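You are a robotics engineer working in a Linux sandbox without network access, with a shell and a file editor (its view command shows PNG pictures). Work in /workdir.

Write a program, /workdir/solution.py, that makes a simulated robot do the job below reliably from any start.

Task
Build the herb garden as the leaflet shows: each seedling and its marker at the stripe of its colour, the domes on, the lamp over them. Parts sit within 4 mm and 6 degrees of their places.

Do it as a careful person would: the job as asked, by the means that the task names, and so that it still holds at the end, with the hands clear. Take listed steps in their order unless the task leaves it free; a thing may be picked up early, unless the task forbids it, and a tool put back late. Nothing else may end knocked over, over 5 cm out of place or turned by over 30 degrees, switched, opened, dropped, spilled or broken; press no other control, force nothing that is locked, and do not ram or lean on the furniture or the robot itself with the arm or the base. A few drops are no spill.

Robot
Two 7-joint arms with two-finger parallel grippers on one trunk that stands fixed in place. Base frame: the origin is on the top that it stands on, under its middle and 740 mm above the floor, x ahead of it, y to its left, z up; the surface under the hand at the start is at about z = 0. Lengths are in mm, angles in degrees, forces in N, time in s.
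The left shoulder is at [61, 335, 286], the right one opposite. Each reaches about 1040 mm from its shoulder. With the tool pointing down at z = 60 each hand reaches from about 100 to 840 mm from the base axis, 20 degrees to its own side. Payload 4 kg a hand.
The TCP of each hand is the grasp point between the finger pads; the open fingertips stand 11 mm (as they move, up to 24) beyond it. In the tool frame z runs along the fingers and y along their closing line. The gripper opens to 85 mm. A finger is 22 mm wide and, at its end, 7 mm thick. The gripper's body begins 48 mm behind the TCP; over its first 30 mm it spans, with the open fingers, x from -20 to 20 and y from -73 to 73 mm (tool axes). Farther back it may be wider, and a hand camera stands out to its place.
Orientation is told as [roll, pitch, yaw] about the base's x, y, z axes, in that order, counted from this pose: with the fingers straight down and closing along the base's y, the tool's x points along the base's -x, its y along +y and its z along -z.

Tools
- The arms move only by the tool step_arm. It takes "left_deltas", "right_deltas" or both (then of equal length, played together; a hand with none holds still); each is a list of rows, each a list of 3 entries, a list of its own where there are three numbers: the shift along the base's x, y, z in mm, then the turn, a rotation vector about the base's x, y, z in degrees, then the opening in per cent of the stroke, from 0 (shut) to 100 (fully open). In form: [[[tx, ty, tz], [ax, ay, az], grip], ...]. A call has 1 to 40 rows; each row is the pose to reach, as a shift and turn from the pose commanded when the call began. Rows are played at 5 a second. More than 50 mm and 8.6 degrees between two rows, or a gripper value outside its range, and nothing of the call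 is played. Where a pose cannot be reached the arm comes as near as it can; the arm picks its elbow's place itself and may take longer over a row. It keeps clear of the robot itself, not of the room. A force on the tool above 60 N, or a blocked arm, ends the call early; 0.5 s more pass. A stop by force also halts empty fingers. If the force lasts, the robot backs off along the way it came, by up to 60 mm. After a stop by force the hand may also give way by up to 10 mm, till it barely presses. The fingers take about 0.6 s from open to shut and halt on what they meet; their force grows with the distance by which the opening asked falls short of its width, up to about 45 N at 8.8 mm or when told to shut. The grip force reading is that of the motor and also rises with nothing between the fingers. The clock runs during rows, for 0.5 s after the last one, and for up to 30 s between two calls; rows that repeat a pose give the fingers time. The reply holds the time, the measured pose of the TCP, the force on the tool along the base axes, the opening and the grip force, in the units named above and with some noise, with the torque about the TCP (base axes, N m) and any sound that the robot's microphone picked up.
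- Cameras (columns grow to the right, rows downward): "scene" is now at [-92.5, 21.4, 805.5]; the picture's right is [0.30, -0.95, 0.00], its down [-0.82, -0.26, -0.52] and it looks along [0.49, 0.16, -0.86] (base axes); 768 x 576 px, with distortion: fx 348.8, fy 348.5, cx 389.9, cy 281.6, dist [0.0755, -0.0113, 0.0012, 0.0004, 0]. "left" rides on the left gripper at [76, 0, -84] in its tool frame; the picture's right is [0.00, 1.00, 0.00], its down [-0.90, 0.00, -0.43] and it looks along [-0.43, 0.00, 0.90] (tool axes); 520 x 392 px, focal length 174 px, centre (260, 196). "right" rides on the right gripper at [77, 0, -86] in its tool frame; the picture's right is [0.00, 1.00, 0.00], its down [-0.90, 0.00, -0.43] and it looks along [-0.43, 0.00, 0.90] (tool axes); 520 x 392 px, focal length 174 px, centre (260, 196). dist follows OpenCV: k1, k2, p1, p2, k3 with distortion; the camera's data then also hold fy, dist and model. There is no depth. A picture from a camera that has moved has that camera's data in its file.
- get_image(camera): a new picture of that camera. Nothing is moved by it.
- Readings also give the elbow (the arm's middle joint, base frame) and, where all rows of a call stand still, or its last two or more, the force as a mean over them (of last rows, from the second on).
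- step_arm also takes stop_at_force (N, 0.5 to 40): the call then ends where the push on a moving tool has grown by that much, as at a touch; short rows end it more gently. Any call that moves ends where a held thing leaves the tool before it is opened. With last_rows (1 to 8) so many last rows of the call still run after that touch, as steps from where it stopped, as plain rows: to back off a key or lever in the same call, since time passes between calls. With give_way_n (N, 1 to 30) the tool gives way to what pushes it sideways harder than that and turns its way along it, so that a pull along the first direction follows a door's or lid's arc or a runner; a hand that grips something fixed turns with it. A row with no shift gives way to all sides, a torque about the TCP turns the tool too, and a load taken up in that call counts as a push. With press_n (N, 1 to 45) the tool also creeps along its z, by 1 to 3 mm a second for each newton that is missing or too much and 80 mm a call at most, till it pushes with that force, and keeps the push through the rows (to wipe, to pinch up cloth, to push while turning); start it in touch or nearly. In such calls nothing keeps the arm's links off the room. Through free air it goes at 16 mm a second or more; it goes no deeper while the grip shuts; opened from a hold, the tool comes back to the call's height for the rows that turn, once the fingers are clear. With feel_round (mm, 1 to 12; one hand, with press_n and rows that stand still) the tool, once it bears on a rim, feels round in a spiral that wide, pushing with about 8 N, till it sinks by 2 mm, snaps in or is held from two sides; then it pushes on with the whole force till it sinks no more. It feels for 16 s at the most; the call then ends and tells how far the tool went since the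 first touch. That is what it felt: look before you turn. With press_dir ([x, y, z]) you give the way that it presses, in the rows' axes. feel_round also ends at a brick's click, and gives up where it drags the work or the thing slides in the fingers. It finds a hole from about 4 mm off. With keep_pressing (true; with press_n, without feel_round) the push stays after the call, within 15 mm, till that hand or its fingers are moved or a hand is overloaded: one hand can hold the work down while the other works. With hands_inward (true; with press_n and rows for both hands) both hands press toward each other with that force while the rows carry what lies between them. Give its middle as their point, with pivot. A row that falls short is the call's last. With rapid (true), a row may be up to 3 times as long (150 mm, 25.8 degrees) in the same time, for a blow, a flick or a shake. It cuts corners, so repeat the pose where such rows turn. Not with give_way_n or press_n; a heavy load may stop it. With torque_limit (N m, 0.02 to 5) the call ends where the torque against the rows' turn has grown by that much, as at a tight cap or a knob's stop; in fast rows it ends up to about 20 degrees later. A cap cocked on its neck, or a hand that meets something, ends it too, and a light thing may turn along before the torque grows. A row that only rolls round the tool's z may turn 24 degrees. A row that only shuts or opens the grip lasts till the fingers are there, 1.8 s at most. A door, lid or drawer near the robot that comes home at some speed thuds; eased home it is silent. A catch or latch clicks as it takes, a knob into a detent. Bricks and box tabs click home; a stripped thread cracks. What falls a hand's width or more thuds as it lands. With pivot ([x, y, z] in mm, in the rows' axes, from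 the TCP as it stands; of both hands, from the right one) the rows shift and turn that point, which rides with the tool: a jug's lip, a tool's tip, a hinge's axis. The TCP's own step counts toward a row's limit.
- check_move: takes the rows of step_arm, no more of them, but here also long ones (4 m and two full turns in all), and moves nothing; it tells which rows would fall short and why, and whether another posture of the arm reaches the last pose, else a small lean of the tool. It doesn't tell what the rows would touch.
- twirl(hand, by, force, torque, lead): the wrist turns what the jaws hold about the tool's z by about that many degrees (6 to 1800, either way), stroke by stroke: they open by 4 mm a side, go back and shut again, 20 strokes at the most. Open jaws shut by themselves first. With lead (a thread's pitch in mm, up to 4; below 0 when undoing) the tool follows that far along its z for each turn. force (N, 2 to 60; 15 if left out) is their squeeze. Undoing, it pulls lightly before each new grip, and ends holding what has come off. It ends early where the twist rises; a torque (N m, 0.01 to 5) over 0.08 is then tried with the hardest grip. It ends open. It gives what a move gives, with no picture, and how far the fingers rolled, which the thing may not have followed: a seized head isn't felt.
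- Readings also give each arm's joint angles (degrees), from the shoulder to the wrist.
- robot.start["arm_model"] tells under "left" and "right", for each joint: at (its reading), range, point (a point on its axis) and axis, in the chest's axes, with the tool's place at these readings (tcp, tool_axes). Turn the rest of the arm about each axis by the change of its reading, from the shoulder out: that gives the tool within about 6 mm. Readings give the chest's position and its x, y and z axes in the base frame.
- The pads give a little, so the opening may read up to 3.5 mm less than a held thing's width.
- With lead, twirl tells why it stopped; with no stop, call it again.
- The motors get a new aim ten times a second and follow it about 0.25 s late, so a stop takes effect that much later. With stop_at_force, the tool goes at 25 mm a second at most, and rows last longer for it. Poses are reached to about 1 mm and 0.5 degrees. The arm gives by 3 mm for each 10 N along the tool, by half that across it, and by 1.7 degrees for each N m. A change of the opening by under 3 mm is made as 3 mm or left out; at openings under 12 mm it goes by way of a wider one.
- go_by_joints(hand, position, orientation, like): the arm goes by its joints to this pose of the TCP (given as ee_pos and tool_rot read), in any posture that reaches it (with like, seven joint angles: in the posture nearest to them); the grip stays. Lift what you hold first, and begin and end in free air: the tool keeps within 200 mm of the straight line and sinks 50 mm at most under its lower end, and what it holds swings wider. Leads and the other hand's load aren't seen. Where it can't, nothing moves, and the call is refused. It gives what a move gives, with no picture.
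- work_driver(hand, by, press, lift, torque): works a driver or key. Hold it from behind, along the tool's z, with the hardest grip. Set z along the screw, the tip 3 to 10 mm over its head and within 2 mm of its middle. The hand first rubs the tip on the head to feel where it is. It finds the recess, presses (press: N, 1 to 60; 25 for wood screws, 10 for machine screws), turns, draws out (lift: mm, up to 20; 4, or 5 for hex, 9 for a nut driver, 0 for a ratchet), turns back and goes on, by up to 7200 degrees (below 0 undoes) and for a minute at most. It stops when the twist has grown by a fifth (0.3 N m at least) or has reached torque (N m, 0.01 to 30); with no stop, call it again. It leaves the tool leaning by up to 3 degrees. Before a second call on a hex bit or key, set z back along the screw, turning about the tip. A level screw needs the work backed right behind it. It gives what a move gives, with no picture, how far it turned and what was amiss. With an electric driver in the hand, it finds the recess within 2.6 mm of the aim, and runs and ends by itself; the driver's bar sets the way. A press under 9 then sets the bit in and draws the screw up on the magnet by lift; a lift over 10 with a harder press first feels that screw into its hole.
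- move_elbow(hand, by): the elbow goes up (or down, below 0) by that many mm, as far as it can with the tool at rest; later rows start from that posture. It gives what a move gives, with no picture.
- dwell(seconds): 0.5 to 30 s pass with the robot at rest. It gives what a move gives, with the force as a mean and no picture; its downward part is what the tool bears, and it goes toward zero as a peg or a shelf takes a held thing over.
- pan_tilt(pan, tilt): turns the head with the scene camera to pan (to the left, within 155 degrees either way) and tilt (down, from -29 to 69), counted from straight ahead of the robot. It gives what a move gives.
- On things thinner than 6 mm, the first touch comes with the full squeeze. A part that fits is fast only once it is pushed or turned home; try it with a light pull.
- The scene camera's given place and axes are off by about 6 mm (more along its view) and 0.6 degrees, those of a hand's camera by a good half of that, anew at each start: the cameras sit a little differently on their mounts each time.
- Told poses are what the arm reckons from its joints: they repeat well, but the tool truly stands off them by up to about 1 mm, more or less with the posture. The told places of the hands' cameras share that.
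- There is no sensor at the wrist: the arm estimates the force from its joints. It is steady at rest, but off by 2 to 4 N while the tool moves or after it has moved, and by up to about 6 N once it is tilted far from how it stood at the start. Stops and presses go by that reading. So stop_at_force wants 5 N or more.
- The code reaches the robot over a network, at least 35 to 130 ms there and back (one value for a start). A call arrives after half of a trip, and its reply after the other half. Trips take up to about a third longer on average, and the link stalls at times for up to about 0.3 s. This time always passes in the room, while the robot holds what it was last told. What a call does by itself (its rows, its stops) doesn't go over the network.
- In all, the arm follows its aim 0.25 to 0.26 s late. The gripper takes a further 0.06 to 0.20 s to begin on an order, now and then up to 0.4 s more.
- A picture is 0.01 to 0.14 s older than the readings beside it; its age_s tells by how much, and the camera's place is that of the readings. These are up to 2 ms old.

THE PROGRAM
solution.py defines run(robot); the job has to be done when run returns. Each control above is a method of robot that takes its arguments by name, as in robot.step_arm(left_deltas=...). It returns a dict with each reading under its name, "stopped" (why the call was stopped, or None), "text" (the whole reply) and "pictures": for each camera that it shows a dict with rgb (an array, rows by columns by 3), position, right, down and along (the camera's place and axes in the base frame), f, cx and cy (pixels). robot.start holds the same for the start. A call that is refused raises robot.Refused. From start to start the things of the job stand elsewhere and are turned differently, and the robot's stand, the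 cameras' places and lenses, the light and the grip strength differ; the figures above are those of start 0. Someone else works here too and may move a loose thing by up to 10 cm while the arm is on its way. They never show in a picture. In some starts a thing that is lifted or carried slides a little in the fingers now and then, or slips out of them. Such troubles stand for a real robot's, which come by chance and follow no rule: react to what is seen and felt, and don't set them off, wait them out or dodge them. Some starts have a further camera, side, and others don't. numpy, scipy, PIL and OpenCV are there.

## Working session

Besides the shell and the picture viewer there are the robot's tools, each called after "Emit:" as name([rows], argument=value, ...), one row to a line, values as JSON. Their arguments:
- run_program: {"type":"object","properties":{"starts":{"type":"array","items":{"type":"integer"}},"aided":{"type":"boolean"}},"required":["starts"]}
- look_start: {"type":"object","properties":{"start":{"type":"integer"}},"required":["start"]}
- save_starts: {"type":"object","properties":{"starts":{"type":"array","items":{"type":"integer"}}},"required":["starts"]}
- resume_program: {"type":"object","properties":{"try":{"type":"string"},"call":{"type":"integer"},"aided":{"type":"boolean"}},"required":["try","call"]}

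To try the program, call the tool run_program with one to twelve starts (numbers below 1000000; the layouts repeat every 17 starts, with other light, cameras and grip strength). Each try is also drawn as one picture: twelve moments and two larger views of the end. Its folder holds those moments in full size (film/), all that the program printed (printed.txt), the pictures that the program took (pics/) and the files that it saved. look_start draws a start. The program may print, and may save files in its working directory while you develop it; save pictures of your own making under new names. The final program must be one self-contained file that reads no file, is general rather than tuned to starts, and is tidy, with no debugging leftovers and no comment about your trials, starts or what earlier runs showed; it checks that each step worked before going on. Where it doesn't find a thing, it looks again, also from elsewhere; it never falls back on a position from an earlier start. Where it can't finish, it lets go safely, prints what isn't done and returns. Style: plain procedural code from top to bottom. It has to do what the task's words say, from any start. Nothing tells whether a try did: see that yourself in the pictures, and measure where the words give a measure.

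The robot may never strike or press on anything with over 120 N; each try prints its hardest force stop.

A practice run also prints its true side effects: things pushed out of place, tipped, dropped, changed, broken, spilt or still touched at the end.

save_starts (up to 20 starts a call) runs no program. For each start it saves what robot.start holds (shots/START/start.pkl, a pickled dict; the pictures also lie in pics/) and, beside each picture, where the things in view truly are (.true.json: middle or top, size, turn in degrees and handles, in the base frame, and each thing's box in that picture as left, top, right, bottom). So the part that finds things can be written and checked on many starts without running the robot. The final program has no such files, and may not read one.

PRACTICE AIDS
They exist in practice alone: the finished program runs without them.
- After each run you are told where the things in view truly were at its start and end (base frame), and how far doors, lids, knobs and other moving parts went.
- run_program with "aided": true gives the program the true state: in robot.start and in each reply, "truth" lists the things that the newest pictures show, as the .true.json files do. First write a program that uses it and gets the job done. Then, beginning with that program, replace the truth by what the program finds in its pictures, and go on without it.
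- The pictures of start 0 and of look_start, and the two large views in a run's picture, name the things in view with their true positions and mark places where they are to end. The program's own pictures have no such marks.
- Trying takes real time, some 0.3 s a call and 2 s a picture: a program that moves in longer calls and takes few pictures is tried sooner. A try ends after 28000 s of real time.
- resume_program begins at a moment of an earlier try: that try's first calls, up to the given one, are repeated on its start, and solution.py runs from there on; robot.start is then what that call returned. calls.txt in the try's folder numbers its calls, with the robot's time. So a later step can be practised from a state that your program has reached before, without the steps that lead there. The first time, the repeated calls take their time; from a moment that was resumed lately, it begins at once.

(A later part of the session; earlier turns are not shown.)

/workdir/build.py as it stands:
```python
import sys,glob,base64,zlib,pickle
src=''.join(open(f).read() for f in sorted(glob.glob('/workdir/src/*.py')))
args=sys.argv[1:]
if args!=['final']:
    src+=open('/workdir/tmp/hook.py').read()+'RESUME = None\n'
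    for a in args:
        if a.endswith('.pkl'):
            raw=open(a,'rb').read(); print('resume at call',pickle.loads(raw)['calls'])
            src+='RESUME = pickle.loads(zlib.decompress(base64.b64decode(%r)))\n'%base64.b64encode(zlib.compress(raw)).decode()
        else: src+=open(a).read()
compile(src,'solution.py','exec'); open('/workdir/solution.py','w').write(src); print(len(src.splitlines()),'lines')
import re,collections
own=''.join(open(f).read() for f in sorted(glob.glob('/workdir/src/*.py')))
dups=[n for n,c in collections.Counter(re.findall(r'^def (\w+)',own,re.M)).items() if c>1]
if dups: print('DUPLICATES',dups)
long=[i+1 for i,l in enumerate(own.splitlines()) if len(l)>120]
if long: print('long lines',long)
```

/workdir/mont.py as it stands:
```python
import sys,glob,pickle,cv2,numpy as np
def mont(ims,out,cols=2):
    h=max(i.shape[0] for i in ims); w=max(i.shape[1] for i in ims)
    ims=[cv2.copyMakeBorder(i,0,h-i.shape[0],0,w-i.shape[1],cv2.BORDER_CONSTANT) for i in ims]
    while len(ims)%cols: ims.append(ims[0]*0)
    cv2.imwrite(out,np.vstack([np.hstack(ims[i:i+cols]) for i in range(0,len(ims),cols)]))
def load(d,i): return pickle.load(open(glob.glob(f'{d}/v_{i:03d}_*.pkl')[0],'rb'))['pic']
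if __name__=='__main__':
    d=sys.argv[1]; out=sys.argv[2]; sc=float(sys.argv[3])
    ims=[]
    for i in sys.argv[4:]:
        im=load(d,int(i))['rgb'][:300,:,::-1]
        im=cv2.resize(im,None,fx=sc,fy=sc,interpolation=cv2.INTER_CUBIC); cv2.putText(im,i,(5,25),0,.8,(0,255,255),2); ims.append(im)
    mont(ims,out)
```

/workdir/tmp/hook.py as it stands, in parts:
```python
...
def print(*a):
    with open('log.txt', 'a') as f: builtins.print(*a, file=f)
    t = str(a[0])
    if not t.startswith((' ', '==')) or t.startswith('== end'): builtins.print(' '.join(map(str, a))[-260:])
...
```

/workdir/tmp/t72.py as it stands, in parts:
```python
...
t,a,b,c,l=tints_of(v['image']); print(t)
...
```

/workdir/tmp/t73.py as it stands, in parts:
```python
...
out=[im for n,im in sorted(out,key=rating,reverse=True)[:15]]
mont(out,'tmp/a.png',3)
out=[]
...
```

```bash
cd /workdir; tail -12 runs/039_start311/calls.txt; ls runs/039_start311/pics | tail -12; ls runs/039_start311/film; cat runs/039_start311/pics/$(ls runs/039_start311/pics | grep json | tail -1) | head -c 600; sed -n '/^def to_polar/,/^def strain/p' src/*.py; sed -n '/^def strain/,/^$/p' src/*.py
```

```text
85 199.8 s get_image
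86 200.8 s step_arm
87 202.0 s step_arm
88 203.9 s step_arm
89 203.9 s get_image
90 208.0 s step_arm
91 214.5 s step_arm
92 215.7 s step_arm
93 217.6 s step_arm
94 219.8 s step_arm
95 221.9 s step_arm
96 224.1 s step_arm
070_right.json
070_right.png
077_right.json
077_right.png
087_left.json
087_left.png
102_right.json
102_right.png
106_right.json
106_right.png
110_right.json
110_right.png
00_0s.png
01_12s.png
02_26s.png
03_65s.png
04_79s.png
05_90s.png
06_121s.png
07_136s.png
08_155s.png
09_178s.png
10_200s.png
11_224s.png
{"position": [-47.5, 190.9, 204.0], "right": [0.3915, 0.9202, -0.0023], "down": [0.9025, -0.3845, -0.1942], "along": [-0.1796, 0.074, -0.9809], "f": 174.0, "cx": 260.0, "cy": 196.0, "age_s": 0.026}def to_polar(hand, T):
    """The wrist's azimuth and radius round the shoulder, the TCP's height, the tool's heading and leans."""
    arm = T[..., :3, 3] - HAND_LENGTH * T[..., :3, 2] - SHOULDER[hand]
    pitch, roll = np.degrees([-np.arcsin(np.clip(T[..., 2, 0], -1., 1.)), np.arctan2(-T[..., 2, 1], -T[..., 2, 2])])
    heading = wrap(bearing(T[..., 0]) - bearing(arm))
    return np.array([bearing(arm), norm(arm[..., :2]), T[..., 2, 3], heading, pitch, roll])


def from_polar(hand, polar):
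    azimuth, radius, z, heading, pitch, roll = polar
    T = pose(z=z, yaw=azimuth + heading, pitch=pitch, roll=roll) @ CAMERA_AHEAD
    T[:2, 3] = SHOULDER[hand][:2] + radius * pose(yaw=azimuth)[:2, 0] + HAND_LENGTH * T[:2, 2]
    return T


# ---------------------------------------------------------------- pictures

ROWS = 300          # farther down, a hand's picture shows only the gripper
HAIR = np.array([0.5, 0.5])


def classify(image):
    """Masks of the materials, from each pixel's colour relative to the table's."""
    logs = np.log(cv2.GaussianBlur(image, (0, 0), 0.7) + 6)
    tints = np.stack([logs[..., 0] - logs[..., 1], logs[..., 2] - logs[..., 1], logs.mean(2)], -1)
    red, blue = tints[::2, ::2, 0], tints[::2, ::2, 1]
    brown = (red > 0.17) & (red < 0.44) & (abs(blue + 0.75 * red) < 0.12)
    table = np.median(tints[::2, ::2][brown], 0) if brown.sum() > 500 else np.array([0.3, -0.22, 4.5])
    a, b, light = np.moveaxis(tints - table, -1, 0)
    c = b + 0.75 * a
    shade = 0.2 * np.minimum(light, 0.) * (abs(a - 0.03) < 0.07)    # there the table takes on the walls' tint
    return {"table": (a > -0.17) & (a < 0.12) & (c > shade - 0.11) & (c < 0.14) & (light < 0.65) & (light > -1.),
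            "wood": (a > -0.18) & (a < 0.15) & (c < -0.11) & (b > -0.58) & (b < -0.06),
            "clay": (a > 0.12) & (b < -0.3 * a), "orange": (a > 0.06) & (b < -0.11),
            "red": (a > 0.2) & (b > -0.3 * a), "purple": (b > 0.32) & (a > -0.2),
            "yellow": (b < -0.5) & (a > -0.25) & (a < 0.1), "green": (a < -0.3) & (b > -0.13) & (b < 0.11),
            "white": (a > -0.42) & (a < -0.14) & (b > 0.08) & (light > 0.45),
            "clear": (a > -0.45) & (a < -0.19) & (b > 0.09) & (b < 0.32) & (light > -0.1)}


def told_camera(picture):
    T = np.eye(4)
    T[:3] = np.array([picture["right"], picture["down"], picture["along"], picture["position"]]).T
    return T


def make_view(hand, picture, width):
    image = picture["rgb"][:ROWS].astype(np.float32)
    told = told_camera(picture)
    view = dict(hand=hand, image=image, told=told, f=picture["f"], tool=told @ state["tool_in_camera"][hand],
                centre=np.array([picture["cx"], picture["cy"]]) - HAIR, masks=classify(image))
    fingers = np.zeros(image.shape[:2], np.uint8)
    for span in sum(finger_spans(width), []):
        fill(fingers, project(view, apply(view["tool"], list(itertools.product(*span)))), 1)
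    view["clear"] = cv2.dilate(fingers, disc(2 if state["calibrated"] else 8)) == 0
    return view


def camera(view):
    return view["told"] @ state["mount"][view["hand"]]


def project(view, points):
    C = camera(view)
    local = (points - C[:3, 3]) @ C[:3, :3]
    return local[:, :2] / np.maximum(local[:, 2:], 5.) * view["f"] + view["centre"]


def rays_of(view, pixels):
    return unit(np.c_[(pixels - view["centre"]) / view["f"], np.ones(len(pixels))]) @ camera(view)[:3, :3].T


def on_level(view, rays, z):
    """Where rays from the camera meet the level z."""
    eye = camera(view)[:3, 3]
    return eye + rays * (z - eye[2]) / np.minimum(rays[:, 2:], -0.05)


def lookup(mask, pixels):
    """A mask's values at these pixels; false outside the picture."""
    u, v = np.round(pixels).astype(int).T
    inside = (u >= 2) & (v >= 2) & (u < mask.shape[1] - 2) & (v < mask.shape[0] - 2)
    return inside & mask[v * inside, u * inside]


def disc(radius):
    return cv2.getStructuringElement(cv2.MORPH_ELLIPSE, (2 * radius + 1, 2 * radius + 1))


def fill(canvas, pixels, value):
    if len(pixels):
        cv2.fillConvexPoly(canvas, cv2.convexHull(np.round(pixels * 8).astype(np.int32)), int(value), shift=3)


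def in_front(view, corners):
    """The corners of a convex piece once what lies behind the camera is cut off."""
    C = camera(view)
    depth = (corners - C[:3, 3]) @ C[:3, 2] - 12
    ahead = depth > 0
    if ahead.all():
        return corners
    shares = depth[ahead, None] / (depth[ahead, None] - depth[~ahead])
    cuts = corners[ahead, None] + shares[..., None] * (corners[~ahead] - corners[ahead, None])
    return np.vstack([corners[ahead], cuts.reshape(-1, 3)])


def paint(view, model, T, canvas, corner=(0, 0), scale=1.):
    """Draw each piece's number, counted from 1, the nearest last."""
    eye = apply(inverse(T), camera(view)[:3, 3])
    order = sorted(range(len(model)), key=lambda i: ("planes" not in model[i], -norm(model[i]["middle"] - eye)))
    for i in order:
        if "planes" in model[i] or (model[i]["colour"] and eye[2] > model[i]["middle"][2]):
            pixels = project(view, in_front(view, apply(T, model[i]["corners"])))
            fill(canvas, (pixels + HAIR) / scale - HAIR - corner, i + 1)
    return canvas


def silhouettes(view, names):
    canvas = np.zeros(view["clear"].shape, np.uint8)
    for name in names:
        paint(view, parts[name]["model"], parts[name]["pose"], canvas)
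    return canvas > 0


def explained(view, names):
    """The pixels that show these parts in their own colours."""
    own = [silhouettes(view, [name]) & view["masks"].get(parts[name]["model"][0]["colour"], True) for name in names]
    return np.any(own, axis=0)


# ---------------------------------------------------------------- fitting a model to edges

def outline(model, eye):
    """Points and directions of the edges that face an eye given in the model's frame."""
    rows = np.vstack([piece["edges"] for piece in model if piece["edges"] is not None])
    points, along, a, b, rounding = rows[:, :3], rows[:, 3:6], rows[:, 6:9], rows[:, 9:12], rows[:, 12:]
    sight = unit(eye - points)
    front_a, front_b = (sight * a).sum(1) > 0, (sight * b).sum(1) > 0
    shown = np.where(rounding[:, 0] > 0, front_a != front_b, front_a | front_b)
    out = unit(np.cross(along, sight))
    out *= np.sign((out * (a + b)).sum(1))[:, None]
    points, along = [(points + out * rounding)[shown]], [along[shown]]
    for piece in model:
        if "profile" not in piece or piece["edges"] is None:
            continue
        offset = eye - piece["foot"]
        for (r0, z0), (r1, z1) in zip(piece["profile"], piece["profile"][1:]):
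            cosine = (r0 + (r1 - r0) * (offset[2] - z0) / (z1 - z0)) / max(norm(offset[:2]), 1e-6)
            for angle in np.arctan2(offset[1], offset[0]) + np.array([-1, 1]) * np.arccos(np.clip(cosine, -1, 1)):
                if abs(cosine) < 1:
                    ends = [piece["foot"] + [r * np.cos(angle), r * np.sin(angle), z] for r, z in ((r0, z0), (r1, z1))]
                    points.append(stations(*ends))
                    along.append(np.tile(unit(ends[1] - ends[0]), (len(points[-1]), 1)))
    return np.vstack(points), np.vstack(along)


def depths(points, eye, model, T, shrink=0.):
    """How far the rays from an eye through these points run before they enter a solid of a model."""
    back = inverse(T)
    sights, eye, nearest = unit(points - eye) @ T[:3, :3], apply(back, eye), np.full(len(points), np.inf)
    for piece in solids(model):
        near = np.flatnonzero(norm(np.cross(sights, piece["middle"] - eye)) < piece["radius"] + 2)
        if len(near):
            normals, offsets = piece["planes"][:, :3], piece["planes"][:, 3] + shrink
            rates = sights[near] @ normals.T
            crossing = -(normals @ eye + offsets) / np.where(abs(rates) < 1e-9, 1e-9, rates)
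            enters = np.where(rates <= -1e-9, crossing, 0.).max(1)
            leaves = np.where(rates > -1e-9, crossing, np.inf).min(1)
            nearest[near] = np.minimum(nearest[near], np.where(enters < leaves, enters, np.inf))
    return nearest


def in_sight(view, points, others):
    """Which points are in the picture and hidden neither by the fingers nor by these parts."""
    C = camera(view)
    shown = lookup(view["clear"], project(view, points)) & ((points - C[:3, 3]) @ C[:3, 2] > 25)
    for name in others:
        part, left = parts[name], points[shown]
        shrink = -1.5 if part["on"] in HANDS else 0.3
        shown[shown] = depths(left, C[:3, 3], part["model"], part["pose"], shrink) > norm(left - C[:3, 3])
    return shown


def visible_edges(view, model, T, others):
    """The model's edge points that the view should show, and their directions, in the model's frame."""
    eye = camera(view)[:3, 3]
    points, along = outline(model, apply(inverse(T), eye))
    world = apply(T, points)
    keep = in_sight(view, world, others) & (depths(world, eye, model, T, 0.4) > norm(world - eye))
    return points[keep], along[keep]


def probe(view, model, T, others, reach):
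    """For each visible edge point: its pixel, its normal there and the contrast along that normal."""
    points, along = visible_edges(view, model, T, others)
    if len(points) < 8:
        return None
    world, C = apply(T, points), camera(view)
    pixels = project(view, world)
    tangents = project(view, apply(T, points + along * 0.1)) - pixels
    weights = np.minimum(norm(tangents) * 20, 1.)
    tangents = unit(tangents)
    normals = tangents[:, ::-1] * [1, -1]
    local = (world - C[:3, 3]) @ C[:3, :3]
    slopes = np.c_[normals, -(normals * local[:, :2]).sum(1) / local[:, 2]] * view["f"] / local[:, 2:] @ C[:3, :3].T
    steps = np.arange(-reach - 1, reach + 1.1, 0.5)
    colours = 0.
    for side in (-1, 0, 1):
        grid = ((pixels + side * tangents)[:, None] + normals[:, None] * steps[:, None]).astype(np.float32)
        colours += cv2.remap(view["image"], grid, None, cv2.INTER_CUBIC, borderMode=cv2.BORDER_REPLICATE) / 3
    colours = colours @ model[0].get("channels", np.eye(3))
    return dict(points=points, world=world, pixels=pixels, normals=normals, slopes=slopes, weights=weights,
                contrast=norm(colours[:, 2:] - colours[:, :-2]))


def probe_all(views, model, T, others, reach):
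    """The probes of several views as one; its contrast is sampled every half pixel."""
    probes = [edges for edges in (probe(view, model, T, others, reach) for view in views) if edges]
    return {key: np.concatenate([edges[key] for edges in probes]) for key in probes[0]} if probes else None


def jacobian(edges, F):
    """How far each edge point moves along its normal, in pixels, for a twist in frame F."""
    turning = np.cross(edges["world"] - F[:3, 3], edges["slopes"]) * np.pi / 180
    return np.c_[edges["slopes"] @ F[:3, :3], turning @ F[:3, :3]]


def nearest_edges(edges, reach):
    """The offset of the best contrast peak near each point, and how much it counts."""
    contrast = edges["contrast"]
    steps = (np.arange(contrast.shape[1]) - contrast.shape[1] // 2) / 2
    left, mid, right = contrast[:, :-2], contrast[:, 1:-1], contrast[:, 2:]
    merit = np.sqrt(mid) * (mid >= left) * (mid > right) * np.exp(-(steps[1:-1] / reach) ** 2)
    rows, best = np.arange(len(merit)), merit.argmax(1)
    a, b, c = left[rows, best], mid[rows, best], right[rows, best]
    offsets = steps[best + 1] + 0.25 * np.clip((a - c) / np.minimum(a - 2 * b + c, -1e-6), -1, 1)
    return offsets, (merit.max(1) > 0) * b ** 4 / (b ** 4 + 9. ** 4)


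def best_jump(edges, J, spread):
    """Of many twists within the spread, the one that lays the most points on edges."""
    strength = ndimage.gaussian_filter1d(edges["contrast"] ** 2 / (edges["contrast"] ** 2 + 25. ** 2), 1., axis=1)
    some = np.arange(0, len(J), 1 + len(J) // 300)
    draws, best = np.random.default_rng(0).normal(size=(900, 6)), np.zeros(6)
    draws[0] = 0
    for scale in (1., 0.35):
        tried = best + draws * scale
        index = np.clip(np.round(2 * (tried * spread) @ J[some].T) + strength.shape[1] // 2, 0, strength.shape[1] - 1)
        merit = strength[some, index.astype(int)] @ edges["weights"][some] / edges["weights"][some].sum()
        best = tried[np.argmax(merit - 0.004 * (tried ** 2).sum(1))]
    return best * spread


def fit(views, model, start, spread, others=(), frame=None):
    """The pose that lays a model on the pictures' edges.

    spread: how far the start pose may be off, as three shifts and three turns in the axes of frame.
    The result's support is the share of the visible edge points that found an edge.
    """
    F = pose(*start[:3, 3]) if frame is None else frame
    spread, T, step = np.array(spread, float), start, np.zeros(6)
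    edges = probe_all(views, model, T, others, 12)
    if edges:
        step = best_jump(edges, jacobian(edges, F), spread)
    for reach in (2.5, 1.5, 1.5, 1.):
        T = F @ twist(step) @ inverse(F) @ start
        edges = probe_all(views, model, T, others, 3)
        if edges is None:
            return dict(pose=start, support=0., count=0)
        J = jacobian(edges, F @ twist(np.r_[step[:3], 0., 0., 0.]))
        offsets, found = nearest_edges(edges, reach)
        change = np.zeros(6)
        for _ in range(4):
            misses = offsets - J @ change
            weights = edges["weights"] * found / (1 + (misses / (0.35 * reach)) ** 2) / 0.6 ** 2
            H = (J.T * weights) @ J + np.diag(spread ** -2.)
            change = np.linalg.solve(H, (J.T * weights) @ offsets - step / spread ** 2)
        step = step + change
    support = np.average(found * (abs(misses) < 0.7), weights=edges["weights"])
    return dict(pose=F @ twist(step) @ inverse(F) @ start, support=support, count=edges["weights"].sum(),
                points=edges["points"], normals=edges["normals"], slopes=edges["slopes"], weights=weights,
                pixels=edges["pixels"] + edges["normals"] * offsets[:, None])


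def colour_share(view, model, T, others=()):
    """The share of the model's main colour where the view should show it."""
    canvas, colour, C = paint(view, model, T, np.zeros(view["clear"].shape, np.uint8)), model[0]["colour"], camera(view)
    pixels = np.argwhere(np.isin(canvas, [i + 1 for i, piece in enumerate(model) if piece["colour"] == colour]))
< truncated lines 326-1673 >
... the host is seen."""
    hand, here, wanted = view["hand"], state["aim"][view["hand"]], [parts[host], parts[anchor(host)]]
    shifts = 110 * spokes(8) + [0., 0., 15.]
    shown = [sum(share_in_sight(view, part["model"], displaced(part["pose"], -shift), carried()) for part in wanted)
             for shift in shifts]
    first = dict(view, clear=view["clear"] & ~silhouettes(view, carried()))
    for aside in (displaced(here, shift) for shift in shifts[np.argsort(shown)[::-1]]):
        spare = margins(hand, [aside], width_of(hand), cargo_of(hand)).min()
        if strain(hand, aside) < strain(hand, here) + 20 and spare > 15 and way_to(hand, aside):
            go(hand, aside)
            second = snapshot(hand)
            seen = take_aim(second, host)
            if host == "post":      # it has play in its socket, and only both views together tell how it leans
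                found = fit([first, second], parts[host]["model"], parts[host]["pose"], LEANING, all_but(host))
                relocate(host, found["pose"] if found["support"] > 0.5 else parts[host]["pose"])
            go(hand, here)
            return seen
    return False


def over_seat(hand, host, seat, height):
    """The tool's pose at which its load is this high above a seat."""
    return raised(parts[host]["pose"] @ seat, height) @ inverse(held(hand))


def handiest(hand, host, seat):
    """The seat turned in the way that suits the hand and its present hold best; None if no way will do."""
    name = load(hand)
    cost, turn = best_turn(hand, name, parts[host]["pose"] @ seat, inverse(held(hand)), parts[name]["width"])
    return seat @ turn if cost < 100 else None


def carry_over(hand, host, seat, depth):
    """Bring the load over a seat until a picture agrees; returns the seat as it is to be taken."""
    for trip in range(6):
        turned, place = handiest(hand, host, seat), (parts[host]["pose"] @ seat)[:3, 3]
        if turned is None:
            raise RuntimeError("its place cannot be reached with this hold")
        goal = over_seat(hand, host, turned, max(depth + 25, skyline(place) + 18 - place[2]))
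        if trip and norm(difference(state["tool"][hand], goal)) < 12:
            slide(hand, raised(goal, -10.))
            return turned
        travel(hand, goal)
        view = snapshot(hand)
        seen = take_aim(view, host)
        if host != "robot" and not (seen and in_plain_view(view, anchor(host))):
            if not look_past(view, host) and not seen:
                break
    parts[anchor(host)]["lost"] = True
    raise RuntimeError(f"the {host} is not where it was")


def corner_first(hand, host, seat):
    """Dip one corner of the deck into the tank, draw it against the walls and level the deck.

    Returns the seat as it then lies, or None if the deck met something.
    """
    corner = pose(-135., -57.5)
    for shift, z, pitch, roll in ((0., 18., 0., 0.), (2.5, 14., 0., 0.), (2.5, 4., *DIP), (-1.3, 4., *DIP),
                                  (-1.3, 4., DIP[0], 0.), (-1.1, 4., 0., 0.)):
        tipped = seat @ corner @ pose(shift, shift, z, 0., pitch, roll) @ inverse(corner)
        here, goal = state["aim"][hand], over_seat(hand, host, tipped, 0.)
        if follow(hand, spaced(lambda u: displaced(here, u * difference(here, goal)), 2.5, 1.), stop_at_force=8.):
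            return None
    return seat @ pose(-0.8, -0.8)


def press_down(hand, host, seat):
    """Lower the load to a touch; whether there was one.

    A dome slides in the fingers before its touch is felt, and the deck may pivot in them unfelt.
    """
    if kind_of(load(hand)) == "dome":
        creep(hand, over_seat(hand, host, seat, -3.), 2.5, 7.)
        return True
    touched = creep(hand, over_seat(hand, host, seat, -8.), 2.5, 7.)
    if load(hand) == "deck":
        measure_load(snapshot(hand))
    return bool(touched)


def beside(hand, host, seat):
    """Whether the load is too far from being over a seat to be slid there."""
    off = difference(parts[host]["pose"] @ seat, parts[load(hand)]["pose"])
    return norm(off[:2]) > 20 or abs(off[5]) > 15


def lower_home(hand, host, seat, depth, attempt):
    """Lower the load into its seat, farther aside with each attempt; if it does not go home, lift it again."""
    name, view = load(hand), snapshot(hand)
    take_aim(view, host)
    hidden = host == "post" and share_in_sight(view, parts[host]["model"], parts[host]["pose"], carried()) < 0.95
    if hidden and not attempt:      # later on, the post might still stick in the lamp
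        look_past(view, host)
    if beside(hand, host, seat):
        return False
    reach, angle = 0.6 * np.sqrt(max(attempt - 1, 0)), 2.4 * attempt
    tried = seat @ pose(reach * np.cos(angle), reach * np.sin(angle))
    slide(hand, over_seat(hand, host, tried, depth + 3), 3.)
    if name == "deck" and host == "tank":
        tried = corner_first(hand, host, tried)
    touched = tried is not None and press_down(hand, host, tried)
    off = difference(parts[host]["pose"] @ seat, parts[name]["pose"])
    height, slack = off[2], 7.5 if name == "lamp" else 4.       # a picture tells little of the lamp's height
    if touched and (host == "robot" or (height < slack and norm(off[3:5]) < 2.2)):
        return True
    if host == "post" and not touched:
        raise RuntimeError("the post is not under it")
    if 1.5 < abs(height - depth) < 8 and kind_of(name) in HOLDERS and host != "rack":
        # The touch tells how far along the camera's line of sight the tip really is.
        sight = parts[name]["pose"][:3, 3] - (state["tool"][hand] @ inverse(state["tool_in_camera"][hand]))[:3, 3]
        relocate(name, displaced(parts[name]["pose"], sight * (depth - height) / sight[2]))
        parts[name]["hold"], height = held(hand), depth
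    slide(hand, raised(state["aim"][hand], max(depth - height, 0.) + 7), 4.)
    return False


def set_in(hand, host, seat):
    """Carry the load over its seat, lower it home, let go and rise."""
    name, turned = load(hand), seat
    depth = DEPTH[kind_of(name)] if host != "robot" else 0.
    for attempt in range(12):
        if attempt % 4 == 0 or beside(hand, host, turned):
            turned = carry_over(hand, host, seat, depth)
            if creep(hand, over_seat(hand, host, turned, depth + 7)):
                raise RuntimeError("it met something above its place")
        if lower_home(hand, host, turned, depth, attempt):
            parts[name].update(on=host if host != "robot" else None, pose=parts[host]["pose"] @ seat, stance=seat)
            set_grip(hand, parts[name]["width"] + RELEASE_GAP)
            withdraw(hand, 55.)
            return
    raise RuntimeError("it does not go into its place")


def sits(view, name, host, seat):
    """Whether a part is in its seat, by this view or by further ones; if not, it is noted as askew or lost."""
    # The deck on the tank's rim leans but little; the lamp hangs on a post that has play in its socket.
    aside, above, turn = {"deck": (3.5, 3., 2.), "lamp": (9., 8., 7.)}.get(name, (3.5, 4., 5.))
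    views, askew = [view], None
    while view:
        spot(view, host)
        expected = parts[host]["pose"] @ seat
        relocate(name, expected)
        for spread in (IN_PLACE, ASKEW):
            found = recognise(view, name, spread)
            off = difference(expected, found["pose"])
            if found["merit"] > 0.55 and norm(off[:2]) < aside and abs(off[2]) < above and norm(off[3:]) < turn:
                return True
            if found["merit"] > (askew["merit"] if askew else 0.55):
                askew = found
        view = len(views) < 3 and look_at(apply(expected, parts[name]["model"][0]["middle"]), 240., earlier=views)
        views.append(view)
    if askew:
        relocate(name, askew["pose"])
    else:
        mark_lost(name)
    return False


def put_down(hand):
    """Set the load down at a stopover; failing that, lower it where it is until it rests, and let go."""
    name = load(hand)
    stance = stance_like(name, parts[name].get("stance", np.eye(4)))
    for host, seat in stopovers(name, state["tool"][hand][:3, 3], stance):
        if handiest(hand, host, seat) is not None:
            if succeeds(name, set_in, hand, host, seat):
                return
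            break
    if load(hand):
        lowest = apply(parts[name]["pose"], cargo_points(name))[:, 2].min()
        creep(hand, raised(state["aim"][hand], -lowest - 3), force=6.)
        mark_lost(name)
        set_grip(hand, width_of(hand) + RELEASE_GAP)
        withdraw(hand, 70.)


def free_hand(hand):
    """After a trouble: rise clear and get rid of the load."""
    if not rests(hand) and state["tool"][hand][2, 3] < 260:
        withdraw(hand, 60.)
    if load(hand):
        put_down(hand)


def succeeds(name, action, *arguments):
    """Carry out an action on a part, and say so if it fails."""
    try:
        action(*arguments)
        return True
    except (RuntimeError, state["robot"].Refused) as trouble:
        print(f"{name}: {trouble}")
        return False


# ---------------------------------------------------------------- the job

FLOAT_Z, DECK_Z, POT_Z, SEEDLING_Z, MARKER_Z, DOME_Z, POST_Z, LAMP_Z = 8., 52., -32., -28., -16., 9., 20., 170.


def leaflet(herbs):
    """The leaflet's steps: each part, the part that takes it and its pose there."""
    stations = list(enumerate(zip(STATIONS, herbs), 1))
    return ([("float", "tank", pose(*RING, FLOAT_Z)), ("deck", "tank", pose(z=DECK_Z))]
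            + [(f"pot {i}", "deck", pose(x, HOLE_Y, POT_Z)) for i, (x, _) in stations]
            + [(herb + " seedling", "deck", pose(x, HOLE_Y, SEEDLING_Z)) for _, (x, herb) in stations]
            + [(herb + " marker", "deck", pose(x, SLOT_Y, MARKER_Z)) for _, (x, herb) in stations]
            + [(f"dome {i}", "deck", pose(x, HOLE_Y, DOME_Z)) for i, (x, _) in stations]
            + [("post", "tank", pose(0., SOCKET_Y, POST_Z)), ("lamp", "post", pose(0., -LAMP_ARM, LAMP_Z))])


def draw_out(name):
    """Take a part that no hand can reach from above at a slant and set it down in the open, or look at it anew."""
    loose = parts[name]["on"] is None
    plan = loose and plan_slant(name)
    if plan:
        pick_up(name, *plan)
        return put_down(plan[0])
    if loose:
        mark_lost(name)
    raise RuntimeError("no hand can take it to its place")


def take_up(name, goal):
    """Get a lying part into a hand, held as if it had stood; returns that hand, or None if it was only drawn clear."""
    pinch = plan_pinch(name, goal)
    on_table = abs(difference(laid_flat(name, parts[name]["pose"]), parts[name]["pose"])[2]) < 5
    awkward = not pinch or (pinch[0] > 80 and len(state["tried"]) < 3)
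    drag = on_table and awkward and plan_drag(name)
    if drag:
        state["tried"].append(drag[1])
        return drag_clear(name, *drag)
    if not pinch:
        return draw_out(name)
    pick_up(name, *pinch[1:])
    return hand_over(pinch[1], goal)


def confirm(view, name, host, seat):
    if not sits(view, name, host, seat):
        raise RuntimeError("it does not sit right")


def fetch(name, host, seat):
    """Take a part to its seat, by way of stopovers if need be, and make sure that it sits."""
    for _ in range(4):
        for lost in [other for other in parts if parts[other].get("lost")]:
            over = lost == name and norm((parts[host]["pose"] @ seat - parts[name]["pose"])[:2, 3]) < 60
            view = find(lost, free_holders(lost) + [(host, seat)] * int(over))
            if over and parts[name]["on"] == host:
                return confirm(view, name, host, seat)
        hand, stop, place = None, host, seat
        if not upright(parts[name]["pose"]):
            hand = take_up(name, parts[host]["pose"] @ seat)
        elif move := plan_move(name, host, seat):
            hand, *pick, stop, place = move
            pick_up(name, hand, *pick)
        else:
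            draw_out(name)
        if hand:
            set_in(hand, stop, place)
        if hand and place is seat:
            return confirm(snapshot(hand), name, host, seat)
    raise RuntimeError("it gets no nearer to its place")


def install(name, host, seat, attempts=10):
    """Do one step of the leaflet, starting it anew after a trouble; whether it is done."""
    state["tried"] = []
    for _ in range(attempts):
        if succeeds(name, fetch, name, host, seat):
            return True
        for hand in HANDS:
            succeeds(name, free_hand, hand)
    return False


def inspect(steps):
    """Look at the garden; those of these steps whose part is in sight but no longer in its seat."""
    view, amiss = look_at(apply(parts["deck"]["pose"], [0., 0., 40.]), 330.), []
    for name, host, seat in steps if view else []:
        outermost, part = kind_of(name) in ("marker", "dome", "post", "lamp"), parts[name]
        if outermost and share_in_sight(view, part["model"], part["pose"], all_but(name)) > 0.5:
            amiss += [] if sits(view, name, host, seat) else [(name, host, seat)]
    return amiss


def carry_out(steps, later):
    for number, step in enumerate(steps):
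        if not install(*step):
            raise RuntimeError("not done: " + ", ".join(name for name, _, _ in [*steps[number:], later]))


def build():
    """Follow the leaflet. What has been disturbed is put right before the lamp bars the way to it."""
    *steps, lamp = leaflet(survey())
    carry_out(steps, lamp)
    for attempts in (2, 3, 3, 3):
        carry_out(inspect(steps), lamp)
        if install(*lamp, attempts):
            break
    else:
        raise RuntimeError("not done: lamp")
    amiss = inspect(steps + [lamp])
    if amiss:
        raise RuntimeError("not in place: " + ", ".join(name for name, _, _ in amiss))


def begin(robot):
    state.update(robot=robot, tool={}, aim={}, rest={}, grip={hand: 100. for hand in HANDS}, calibrated=False,
                 mount={hand: np.eye(4) for hand in HANDS}, offsets={hand: [] for hand in HANDS}, tool_in_camera={},
                 free=np.zeros(len(GRID), bool), bare=np.zeros(len(GRID), bool))
    parts.clear()
    parts["robot"] = dict(model=MODELS["robot"], pose=np.eye(4), on=None)
    take_readings(robot.start)


def run(robot):
    begin(robot)
    if succeeds("The herb garden is not finished", build):
        print("The herb garden is built.")
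    if "table" in state:
        for hand in HANDS:
            succeeds(f"The {hand} hand is not at rest", retire, hand)
def strain(hand, T):
    """A cost for nearing the joints' limits and the wrist's straight pose; over 100 is out of reach."""
    q = np.moveaxis(posture(hand, T)[0], -1, 0)
    spare = np.array([105 - abs(q[0]), 143.5 - q[3], (q[3] - 18) * 0.5, 80 - abs(q[4]), q[5] - 8, 114 - q[5],
                      (165 - abs(q[6])) * 0.5])
    return np.sum(np.maximum(1 - spare / 15, 0) ** 2 * 12 + np.clip(2 - spare, 0, 2) * 8 + (spare < 0) * 100, 0)
```

View /workdir/runs/039_start311/film.png

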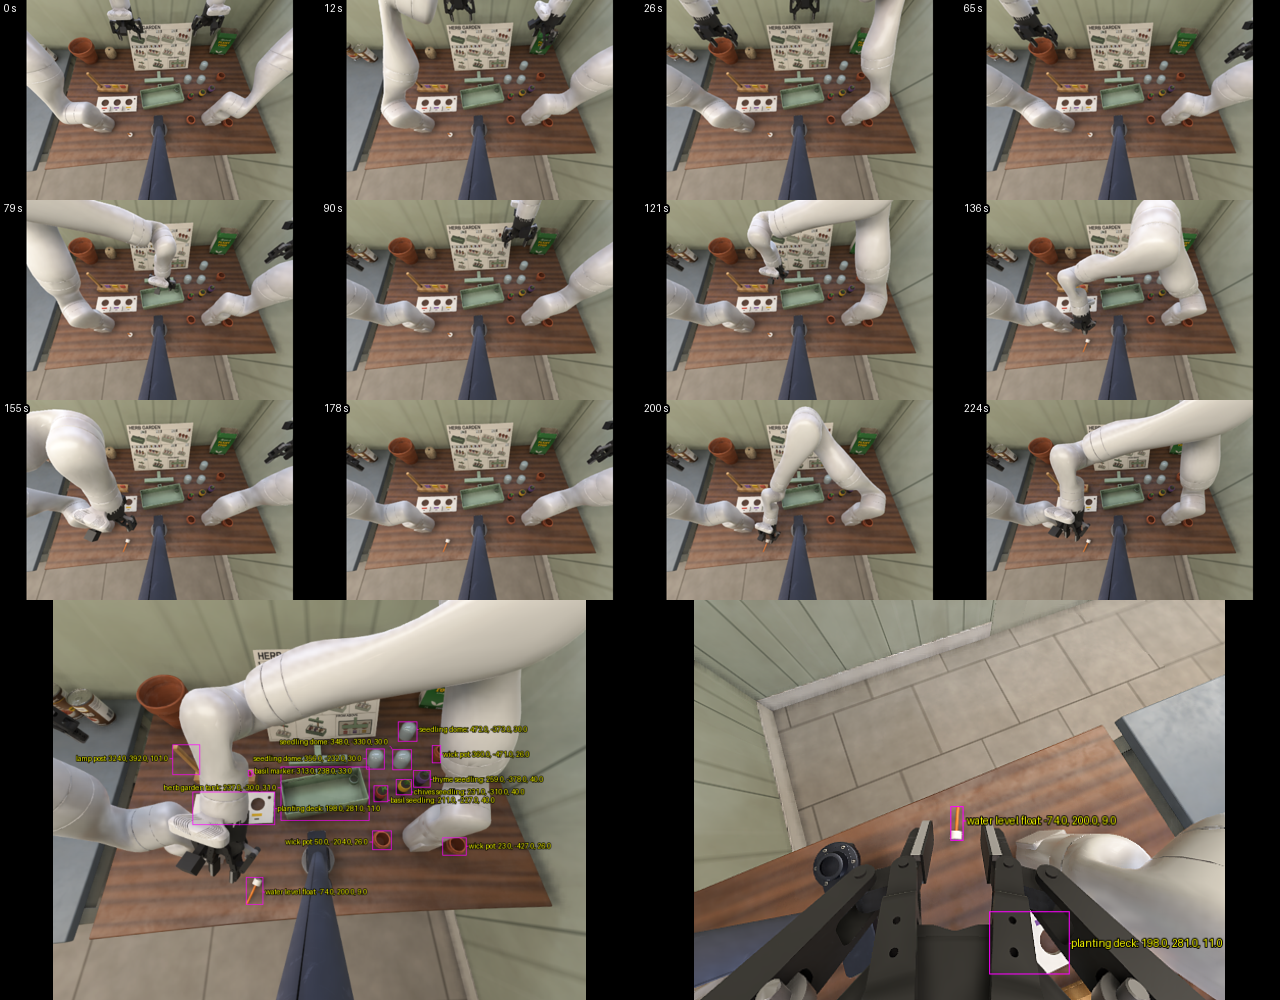

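```bash
cd /workdir && python3 build.py && sed -n '/^def look_at/,/^def hiding/p' src/e_survey.py | head -60
```

```text
2352 lines
def look_at(point, distance, hands=HANDS, earlier=()):
    """Take a picture of a point from a free place with a clear sight of it, and from another side than before."""
    options = []
    for hand, heading, lean in itertools.product(hands, range(0, 360, 20), (-15., 0., 15.)):
        turned = pose(yaw=heading, pitch=lean) @ CAMERA_AHEAD
        eye = turned @ inverse(state["tool_in_camera"][hand])
        sight = eye[:3, :3] @ [0., -0.1, 1.]
        barred = max(0., 25. - room(point - np.outer([100., 125., 150.], sight), parts).min())
        likeness = sum(max(0., 1 - norm(difference(view["tool"], turned)[3:]) / 100) ** 2 for view in earlier)
        for farther in (0., 50., 110.):
            T = displaced(turned, point - eye[:3, 3] - (distance + farther) * sight)
            away = difference(state["tool"][hand], T)
            cost = strain(hand, T) + farther + 0.01 * norm(away[:3]) + 0.02 * norm(away[3:]) + 0.1 * abs(lean)
            options.append((cost + 4 * barred + 25 * likeness, hand, T))
    for _, hand, T in sorted(options, key=rating):
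        if strain(hand, T) < 60 and margins(hand, [T], STROKE).min() > 25 and any(routes(hand, state["rest"][hand], T)):
            state["grip"][hand] = 100.
            travel(hand, T)
            return snapshot(hand)
    return None


def hiding_places(near):
```

Emit:
run_program(starts=[311])

```text
start 311: the program ran to its end; ended at 698 s after 426 calls; force stops 0; side effects: none; picture: runs/040_start311/film.png
truly, at the start (base frame, mm): herb garden tank middle [237.0, -30.0, 31.0], turned -82.0 degrees; water level float middle [-13.0, 177.0, 37.0], turned -41.0 degrees; planting deck middle [198.0, 281.0, 11.0], turned -92.0 degrees; wick pot middle [360.0, -471.0, 26.0], turned -127.0 degrees; basil seedling middle [211.0, -227.0, 40.0], turned -107.0 degrees; basil marker middle [313.0, 238.0, 33.0], turned -94.0 degrees; seedling dome middle [356.0, -232.0, 30.0], turned 110.0 degrees; wick pot middle [23.0, -427.0, 26.0], turned 83.0 degrees; thyme seedling middle [259.0, -378.0, 40.0], turned 79.0 degrees; thyme marker middle [321.0, 342.0, 33.0], turned -94.0 degrees; seedling dome middle [348.0, -330.0, 30.0], turned -95.0 degrees; wick pot middle [50.0, -204.0, 26.0], turned -77.0 degrees; chives seedling middle [231.0, -310.0, 40.0], turned -53.0 degrees; chives marker middle [317.0, 290.0, 33.0], turned -94.0 degrees; seedling dome middle [472.0, -373.0, 30.0], turned 19.0 degrees; lamp post middle [324.0, 392.0, 101.0], turned -94.0 degrees
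truly, at the end (base frame, mm): herb garden tank middle [237.0, -30.0, 31.0], turned -82.0 degrees; water level float middle [277.0, -143.0, 45.0], turned -81.0 degrees; planting deck middle [224.0, -31.0, 63.0], turned -82.0 degrees; wick pot middle [224.0, 50.0, 46.0], turned -39.0 degrees; basil seedling middle [225.0, 49.0, 64.0], turned -97.0 degrees; basil marker middle [171.0, 42.0, 61.0], turned -82.0 degrees; seedling dome middle [225.0, 49.0, 91.0], turned 152.0 degrees; wick pot middle [246.0, -109.0, 46.0], turned 124.0 degrees; thyme seedling middle [236.0, -30.0, 64.0], turned 138.0 degrees; thyme marker middle [182.0, -37.0, 61.0], turned -82.0 degrees; seedling dome middle [247.0, -108.0, 91.0], turned -57.0 degrees; wick pot middle [236.0, -30.0, 46.0], turned -147.0 degrees; chives seedling middle [247.0, -109.0, 64.0], turned -42.0 degrees; chives marker middle [193.0, -117.0, 61.0], turned -82.0 degrees; seedling dome middle [236.0, -29.0, 91.0], turned 82.0 degrees; lamp post middle [297.0, -21.0, 115.0], turned -172.0 degrees
The herb garden is built.
== end t 698 wall 1566
```

```bash
cd /workdir && python3 build.py final && cmp solution.py final_v10.py && echo "final restored"; sed -n '/== float/,/== deck/p' runs/040_start311/log.txt | grep -v "  rec " | cut -c1-150 | head -24; sed -n 58,96p runs/039_start311/calls.txt | tr '\n' ';'; for f in $(ls runs/039_start311/pics/*.json | tail -7); do echo; echo -n "$f "; head -c 170 $f; done
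```

```text
2254 lines
final restored
== float call 49 t 104 wall 203
    grasp float c14 right [80, 480, 87, -92, 30, 0] at [7, 0, 87] w7+16 0.3s
  #50 step r t120 n10 [288.7, 96.8, 189.8] [0.1, -5.1, -16.8] F[0.3, -1.3, 1.5] w23.1 f0.2 q[66, 29, 2, 90, 5, 60, 97] 
  #51 step r t123 n9 [229.6, 46.7, 189.2] [0.0, -14.5, -82.7] F[2.8, -1.6, 0.9] w23.1 f0.1 q[83, 31, 19, 91, -2, 72, 33] 
  #52 step r t125 n9 [68.5, 70.9, 189.9] [-0.1, -24.0, -148.4] F[0.5, -0.7, 3.7] w23.1 f0.0 q[94, 33, 28, 93, -29, 80, -25] 
  #53 step r t127 n9 [-5.6, 175.7, 131.7] [0.2, -30.0, 167.9] F[-0.5, -1.1, 2.4] w23.1 f0.0 q[98, 40, 28, 97, -55, 64, -53] 
  #54 picture right
  #55 step r t128 n1 [-7.0, 174.7, 131.6] [0.2, -29.9, 167.9] F[0.0, -0.2, 0.6] w23.1 f0.0 q[98, 39, 28, 98, -55, 63, -53] 
  #56 step r t131 n9 [-7.1, 174.3, 90.5] [-0.1, -30.0, 167.7] F[-0.6, -0.9, 4.9] w23.1 f0.0 q[97, 43, 27, 100, -60, 60, -48] 
  #57 picture right
  #58 step r t132 n2 [-7.1, 174.7, 87.0] [-0.1, -30.0, 167.8] F[1.3, -1.6, 3.8] w23.1 f0.1 q[97, 44, 26, 100, -60, 59, -47] 
  #59 step r t133 n2 [-7.1, 174.6, 86.8] [-0.1, -30.0, 167.8] F[1.4, -1.9, 3.8] w6.9 f27.5 q[97, 44, 27, 100, -60, 59, -47] 
  #60 step r t135 n6 [-7.2, 175.0, 146.5] [-0.1, -29.9, 167.8] F[-0.5, -2.1, -1.3] w6.9 f27.5 q[99, 38, 30, 97, -55, 65, -54] 
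  #61 step r t138 n10 [191.7, 58.9, 190.1] [0.1, -30.0, 150.3] F[-1.9, 0.2, 1.1] w6.9 f27.2 q[78, 28, 40, 108, -49, 72, -44] 
  #62 step r t140 n9 [281.3, -149.9, 190.2] [0.0, -30.0, 128.2] F[1.1, 0.2, 1.6] w6.9 f28.0 q[52, 20, 53, 124, -41, 72, -27] 
  #63 picture right
    held float [0.91, 0.94, 0.94] d[-0.8, -0.1, 1.6, 0.2, -1.0, -0.1]
  #64 step r t141 n1 [281.9, -149.0, 180.2] [0.4, -28.9, 128.0] F[-1.4, -1.1, -0.1] w6.9 f27.5 q[53, 22, 54, 124, -42, 70, -26] 
  #65 step r t144 n13 [281.5, -148.2, 118.6] [0.5, -28.9, 128.1] F[0.3, -1.8, 2.2] w6.9 f27.5 q[47, 31, 48, 129, -50, 64, -14] 
  #66 picture right
    held float [0.96, 0.93, 0.93] d[0.2, 0.1, -0.6, 0.1, 0.6, -0.1]
  #67 step r t146 n2 [281.8, -148.2, 113.1] [0.1, -30.7, 127.9] F[-2.4, -2.2, 3.2] w6.9 f27.6 q[44, 32, 47, 129, -52, 65, -11] 
  #68 step r t148 n12 [281.3, -148.1, 94.7] [0.1, -30.6, 127.9] F[2.0, -3.2, 5.0] w6.9 f27.7 q[43, 36, 46, 130, -55, 64, -7] stopped in row 10 (right 
   depth 0 [ 0.2  0.6  1.8  0.  -0.1 -0.3] True
58 133.9 s step_arm;59 135.8 s step_arm;60 137.6 s step_arm;61 139.5 s step_arm;62 139.5 s get_image;63 142.8 s step_arm;64 145.5 s step_arm;65 148.0 s step_arm;66 150.4 s step_arm;67 152.7 s step_arm;68 154.8 s step_arm;69 157.1 s step_arm;70 157.1 s get_image;71 169.2 s step_arm;72 172.3 s step_arm;73 174.4 s step_arm;74 177.3 s step_arm;75 178.5 s step_arm;76 182.2 s go_by_joints;77 184.8 s step_arm;78 187.1 s step_arm;79 189.7 s step_arm;80 192.0 s step_arm;81 194.5 s move_elbow;82 194.5 s get_image;83 195.4 s step_arm;84 199.8 s step_arm;85 199.8 s get_image;86 200.8 s step_arm;87 202.0 s step_arm;88 203.9 s step_arm;89 203.9 s get_image;90 208.0 s step_arm;91 214.5 s step_arm;92 215.7 s step_arm;93 217.6 s step_arm;94 219.8 s step_arm;95 221.9 s step_arm;96 224.1 s step_arm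;
runs/039_start311/pics/067_right.json {"position": [102.1, 159.2, 166.9], "right": [-0.1478, -0.989, -0.0027], "down": [-0.5587, 0.0813, 0.8254], "along": [-0.8162, 0.1235, -0.5646], "f": 174.0, "cx": 260.0, 
runs/039_start311/pics/070_right.json {"position": [101.3, 157.8, 126.5], "right": [-0.1563, -0.9877, 0.004], "down": [-0.5585, 0.0918, 0.8244], "along": [-0.8146, 0.1267, -0.566], "f": 174.0, "cx": 260.0, "c
runs/039_start311/pics/077_right.json {"position": [148.2, 117.1, 277.8], "right": [-0.3389, -0.9408, -0.0023], "down": [-0.7136, 0.2555, 0.6523], "along": [-0.6131, 0.2227, -0.7579], "f": 174.0, "cx": 260.0,
runs/039_start311/pics/087_left.json {"position": [-80.0, 208.2, 232.1], "right": [0.6405, 0.768, 0.0019], "down": [0.7552, -0.6303, 0.1798], "along": [0.1393, -0.1137, -0.9837], "f": 174.0, "cx": 260.0, "cy
runs/039_start311/pics/102_right.json {"position": [-46.5, 190.0, 239.9], "right": [0.4001, 0.9165, -0.0054], "down": [0.8973, -0.3929, -0.201], "along": [-0.1864, 0.0756, -0.9796], "f": 174.0, "cx": 260.0, "
runs/039_start311/pics/106_right.json {"position": [-47.1, 189.9, 148.0], "right": [0.4004, 0.9164, 0.0041], "down": [0.8988, -0.3918, -0.1966], "along": [-0.1786, 0.0823, -0.9805], "f": 174.0, "cx": 260.0, "
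runs/039_start311/pics/110_right.json {"position": [-47.5, 190.9, 204.0], "right": [0.3915, 0.9202, -0.0023], "down": [0.9025, -0.3845, -0.1942], "along": [-0.1796, 0.074, -0.9809], "f": 174.0, "cx": 260.0, "
```

```bash
cd /workdir && python3 - <<'EOF'
import glob,cv2,json,numpy as np,sys
sys.path.insert(0,'tmp')
from mont import mont
num=lambda p:int(p.split('/')[-1].split('_')[0])
ims=[]
for r in sorted(glob.glob('runs/038_start*')+glob.glob('runs/039_start*')):
    if r.endswith('311'): continue
    js=sorted((p for p in glob.glob(r+'/pics/*.json') if 'true' not in p and 'scene' not in p),key=num)
    z=[json.load(open(p))['position'][2] for p in js]
    low=max(i for i,v in enumerate(z) if v<170)
    # picture after release is 55 mm over the release pose, the one at the pick 4 mm over the grasp; seat is 187.5 up
    print(r[-3:],'lamp height error about %+.1f mm'%(z[-2]-55-(z[low]-4)-187.5), [round(v) for v in z[low:]])
    if '039_' in r:
        im=cv2.imread(js[-1][:-5]+'.png'); h,w=im.shape[:2]
        im=cv2.resize(im[h//2-100:h//2+80,w//2-120:w//2+120],None,fx=1.6,fy=1.6,interpolation=cv2.INTER_CUBIC)
        cv2.putText(im,r[-3:],(5,20),0,.7,(0,255,255),2); ims.append(im)
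mont(ims,'tmp/a.png',4)
EOF
cmp solution.py runs/039_start326/solution.py && echo "same as tested"; grep -c "slipped" runs/03[89]_*/printed.txt | grep -v ":0"
```

```text
270 lamp height error about +47.1 mm [118, 350, 364, 330, 345, 357, 404, 330]
271 lamp height error about +47.7 mm [117, 348, 363, 331, 346, 358, 403, 289]
272 lamp height error about -0.3 mm [118, 348, 363, 329, 344, 356, 404]
273 lamp height error about +0.8 mm [118, 348, 364, 329, 345, 357, 404]
274 lamp height error about +1.9 mm [118, 349, 363, 331, 345, 358, 404]
275 lamp height error about +1.9 mm [117, 349, 364, 329, 344, 357, 404]
276 lamp height error about +0.5 mm [118, 349, 332, 347, 357, 404]
278 lamp height error about -0.1 mm [117, 349, 364, 329, 344, 356, 404]
279 lamp height error about +0.9 mm [117, 348, 363, 328, 344, 357, 403]
280 lamp height error about -4.9 mm [118, 349, 364, 325, 340, 351, 403]
281 lamp height error about +1.5 mm [117, 350, 365, 330, 344, 357, 404]
282 lamp height error about +0.2 mm [118, 349, 363, 329, 344, 356, 364]
283 lamp height error about +1.0 mm [118, 350, 364, 332, 347, 358, 404]
284 lamp height error about +1.4 mm [117, 348, 364, 330, 345, 357, 404]
285 lamp height error about -27.9 mm [119, 350, 332, 347, 357, 404, 330, 329]
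286 lamp height error about +1.8 mm [117, 349, 363, 330, 345, 357, 404]
287 lamp height error about -0.2 mm [118, 349, 364, 329, 345, 356, 404]
288 lamp height error about +0.4 mm [118, 349, 363, 332, 346, 356, 404]
294 lamp height error about +48.0 mm [118, 349, 331, 346, 357, 405, 330]
303 lamp height error about +1.7 mm [117, 348, 363, 331, 345, 357, 404]
320 lamp height error about -1.5 mm [117, 347, 363, 329, 344, 354, 403]
321 lamp height error about +0.4 mm [118, 350, 364, 330, 344, 356, 404]
326 lamp height error about -25.7 mm [117, 349, 364, 330, 344, 357, 404, 330, 330]
same as tested
runs/038_start271/printed.txt:1
runs/038_start275/printed.txt:1
runs/038_start276/printed.txt:2
runs/038_start281/printed.txt:3
runs/039_start283/printed.txt:3
runs/039_start311/printed.txt:1
```

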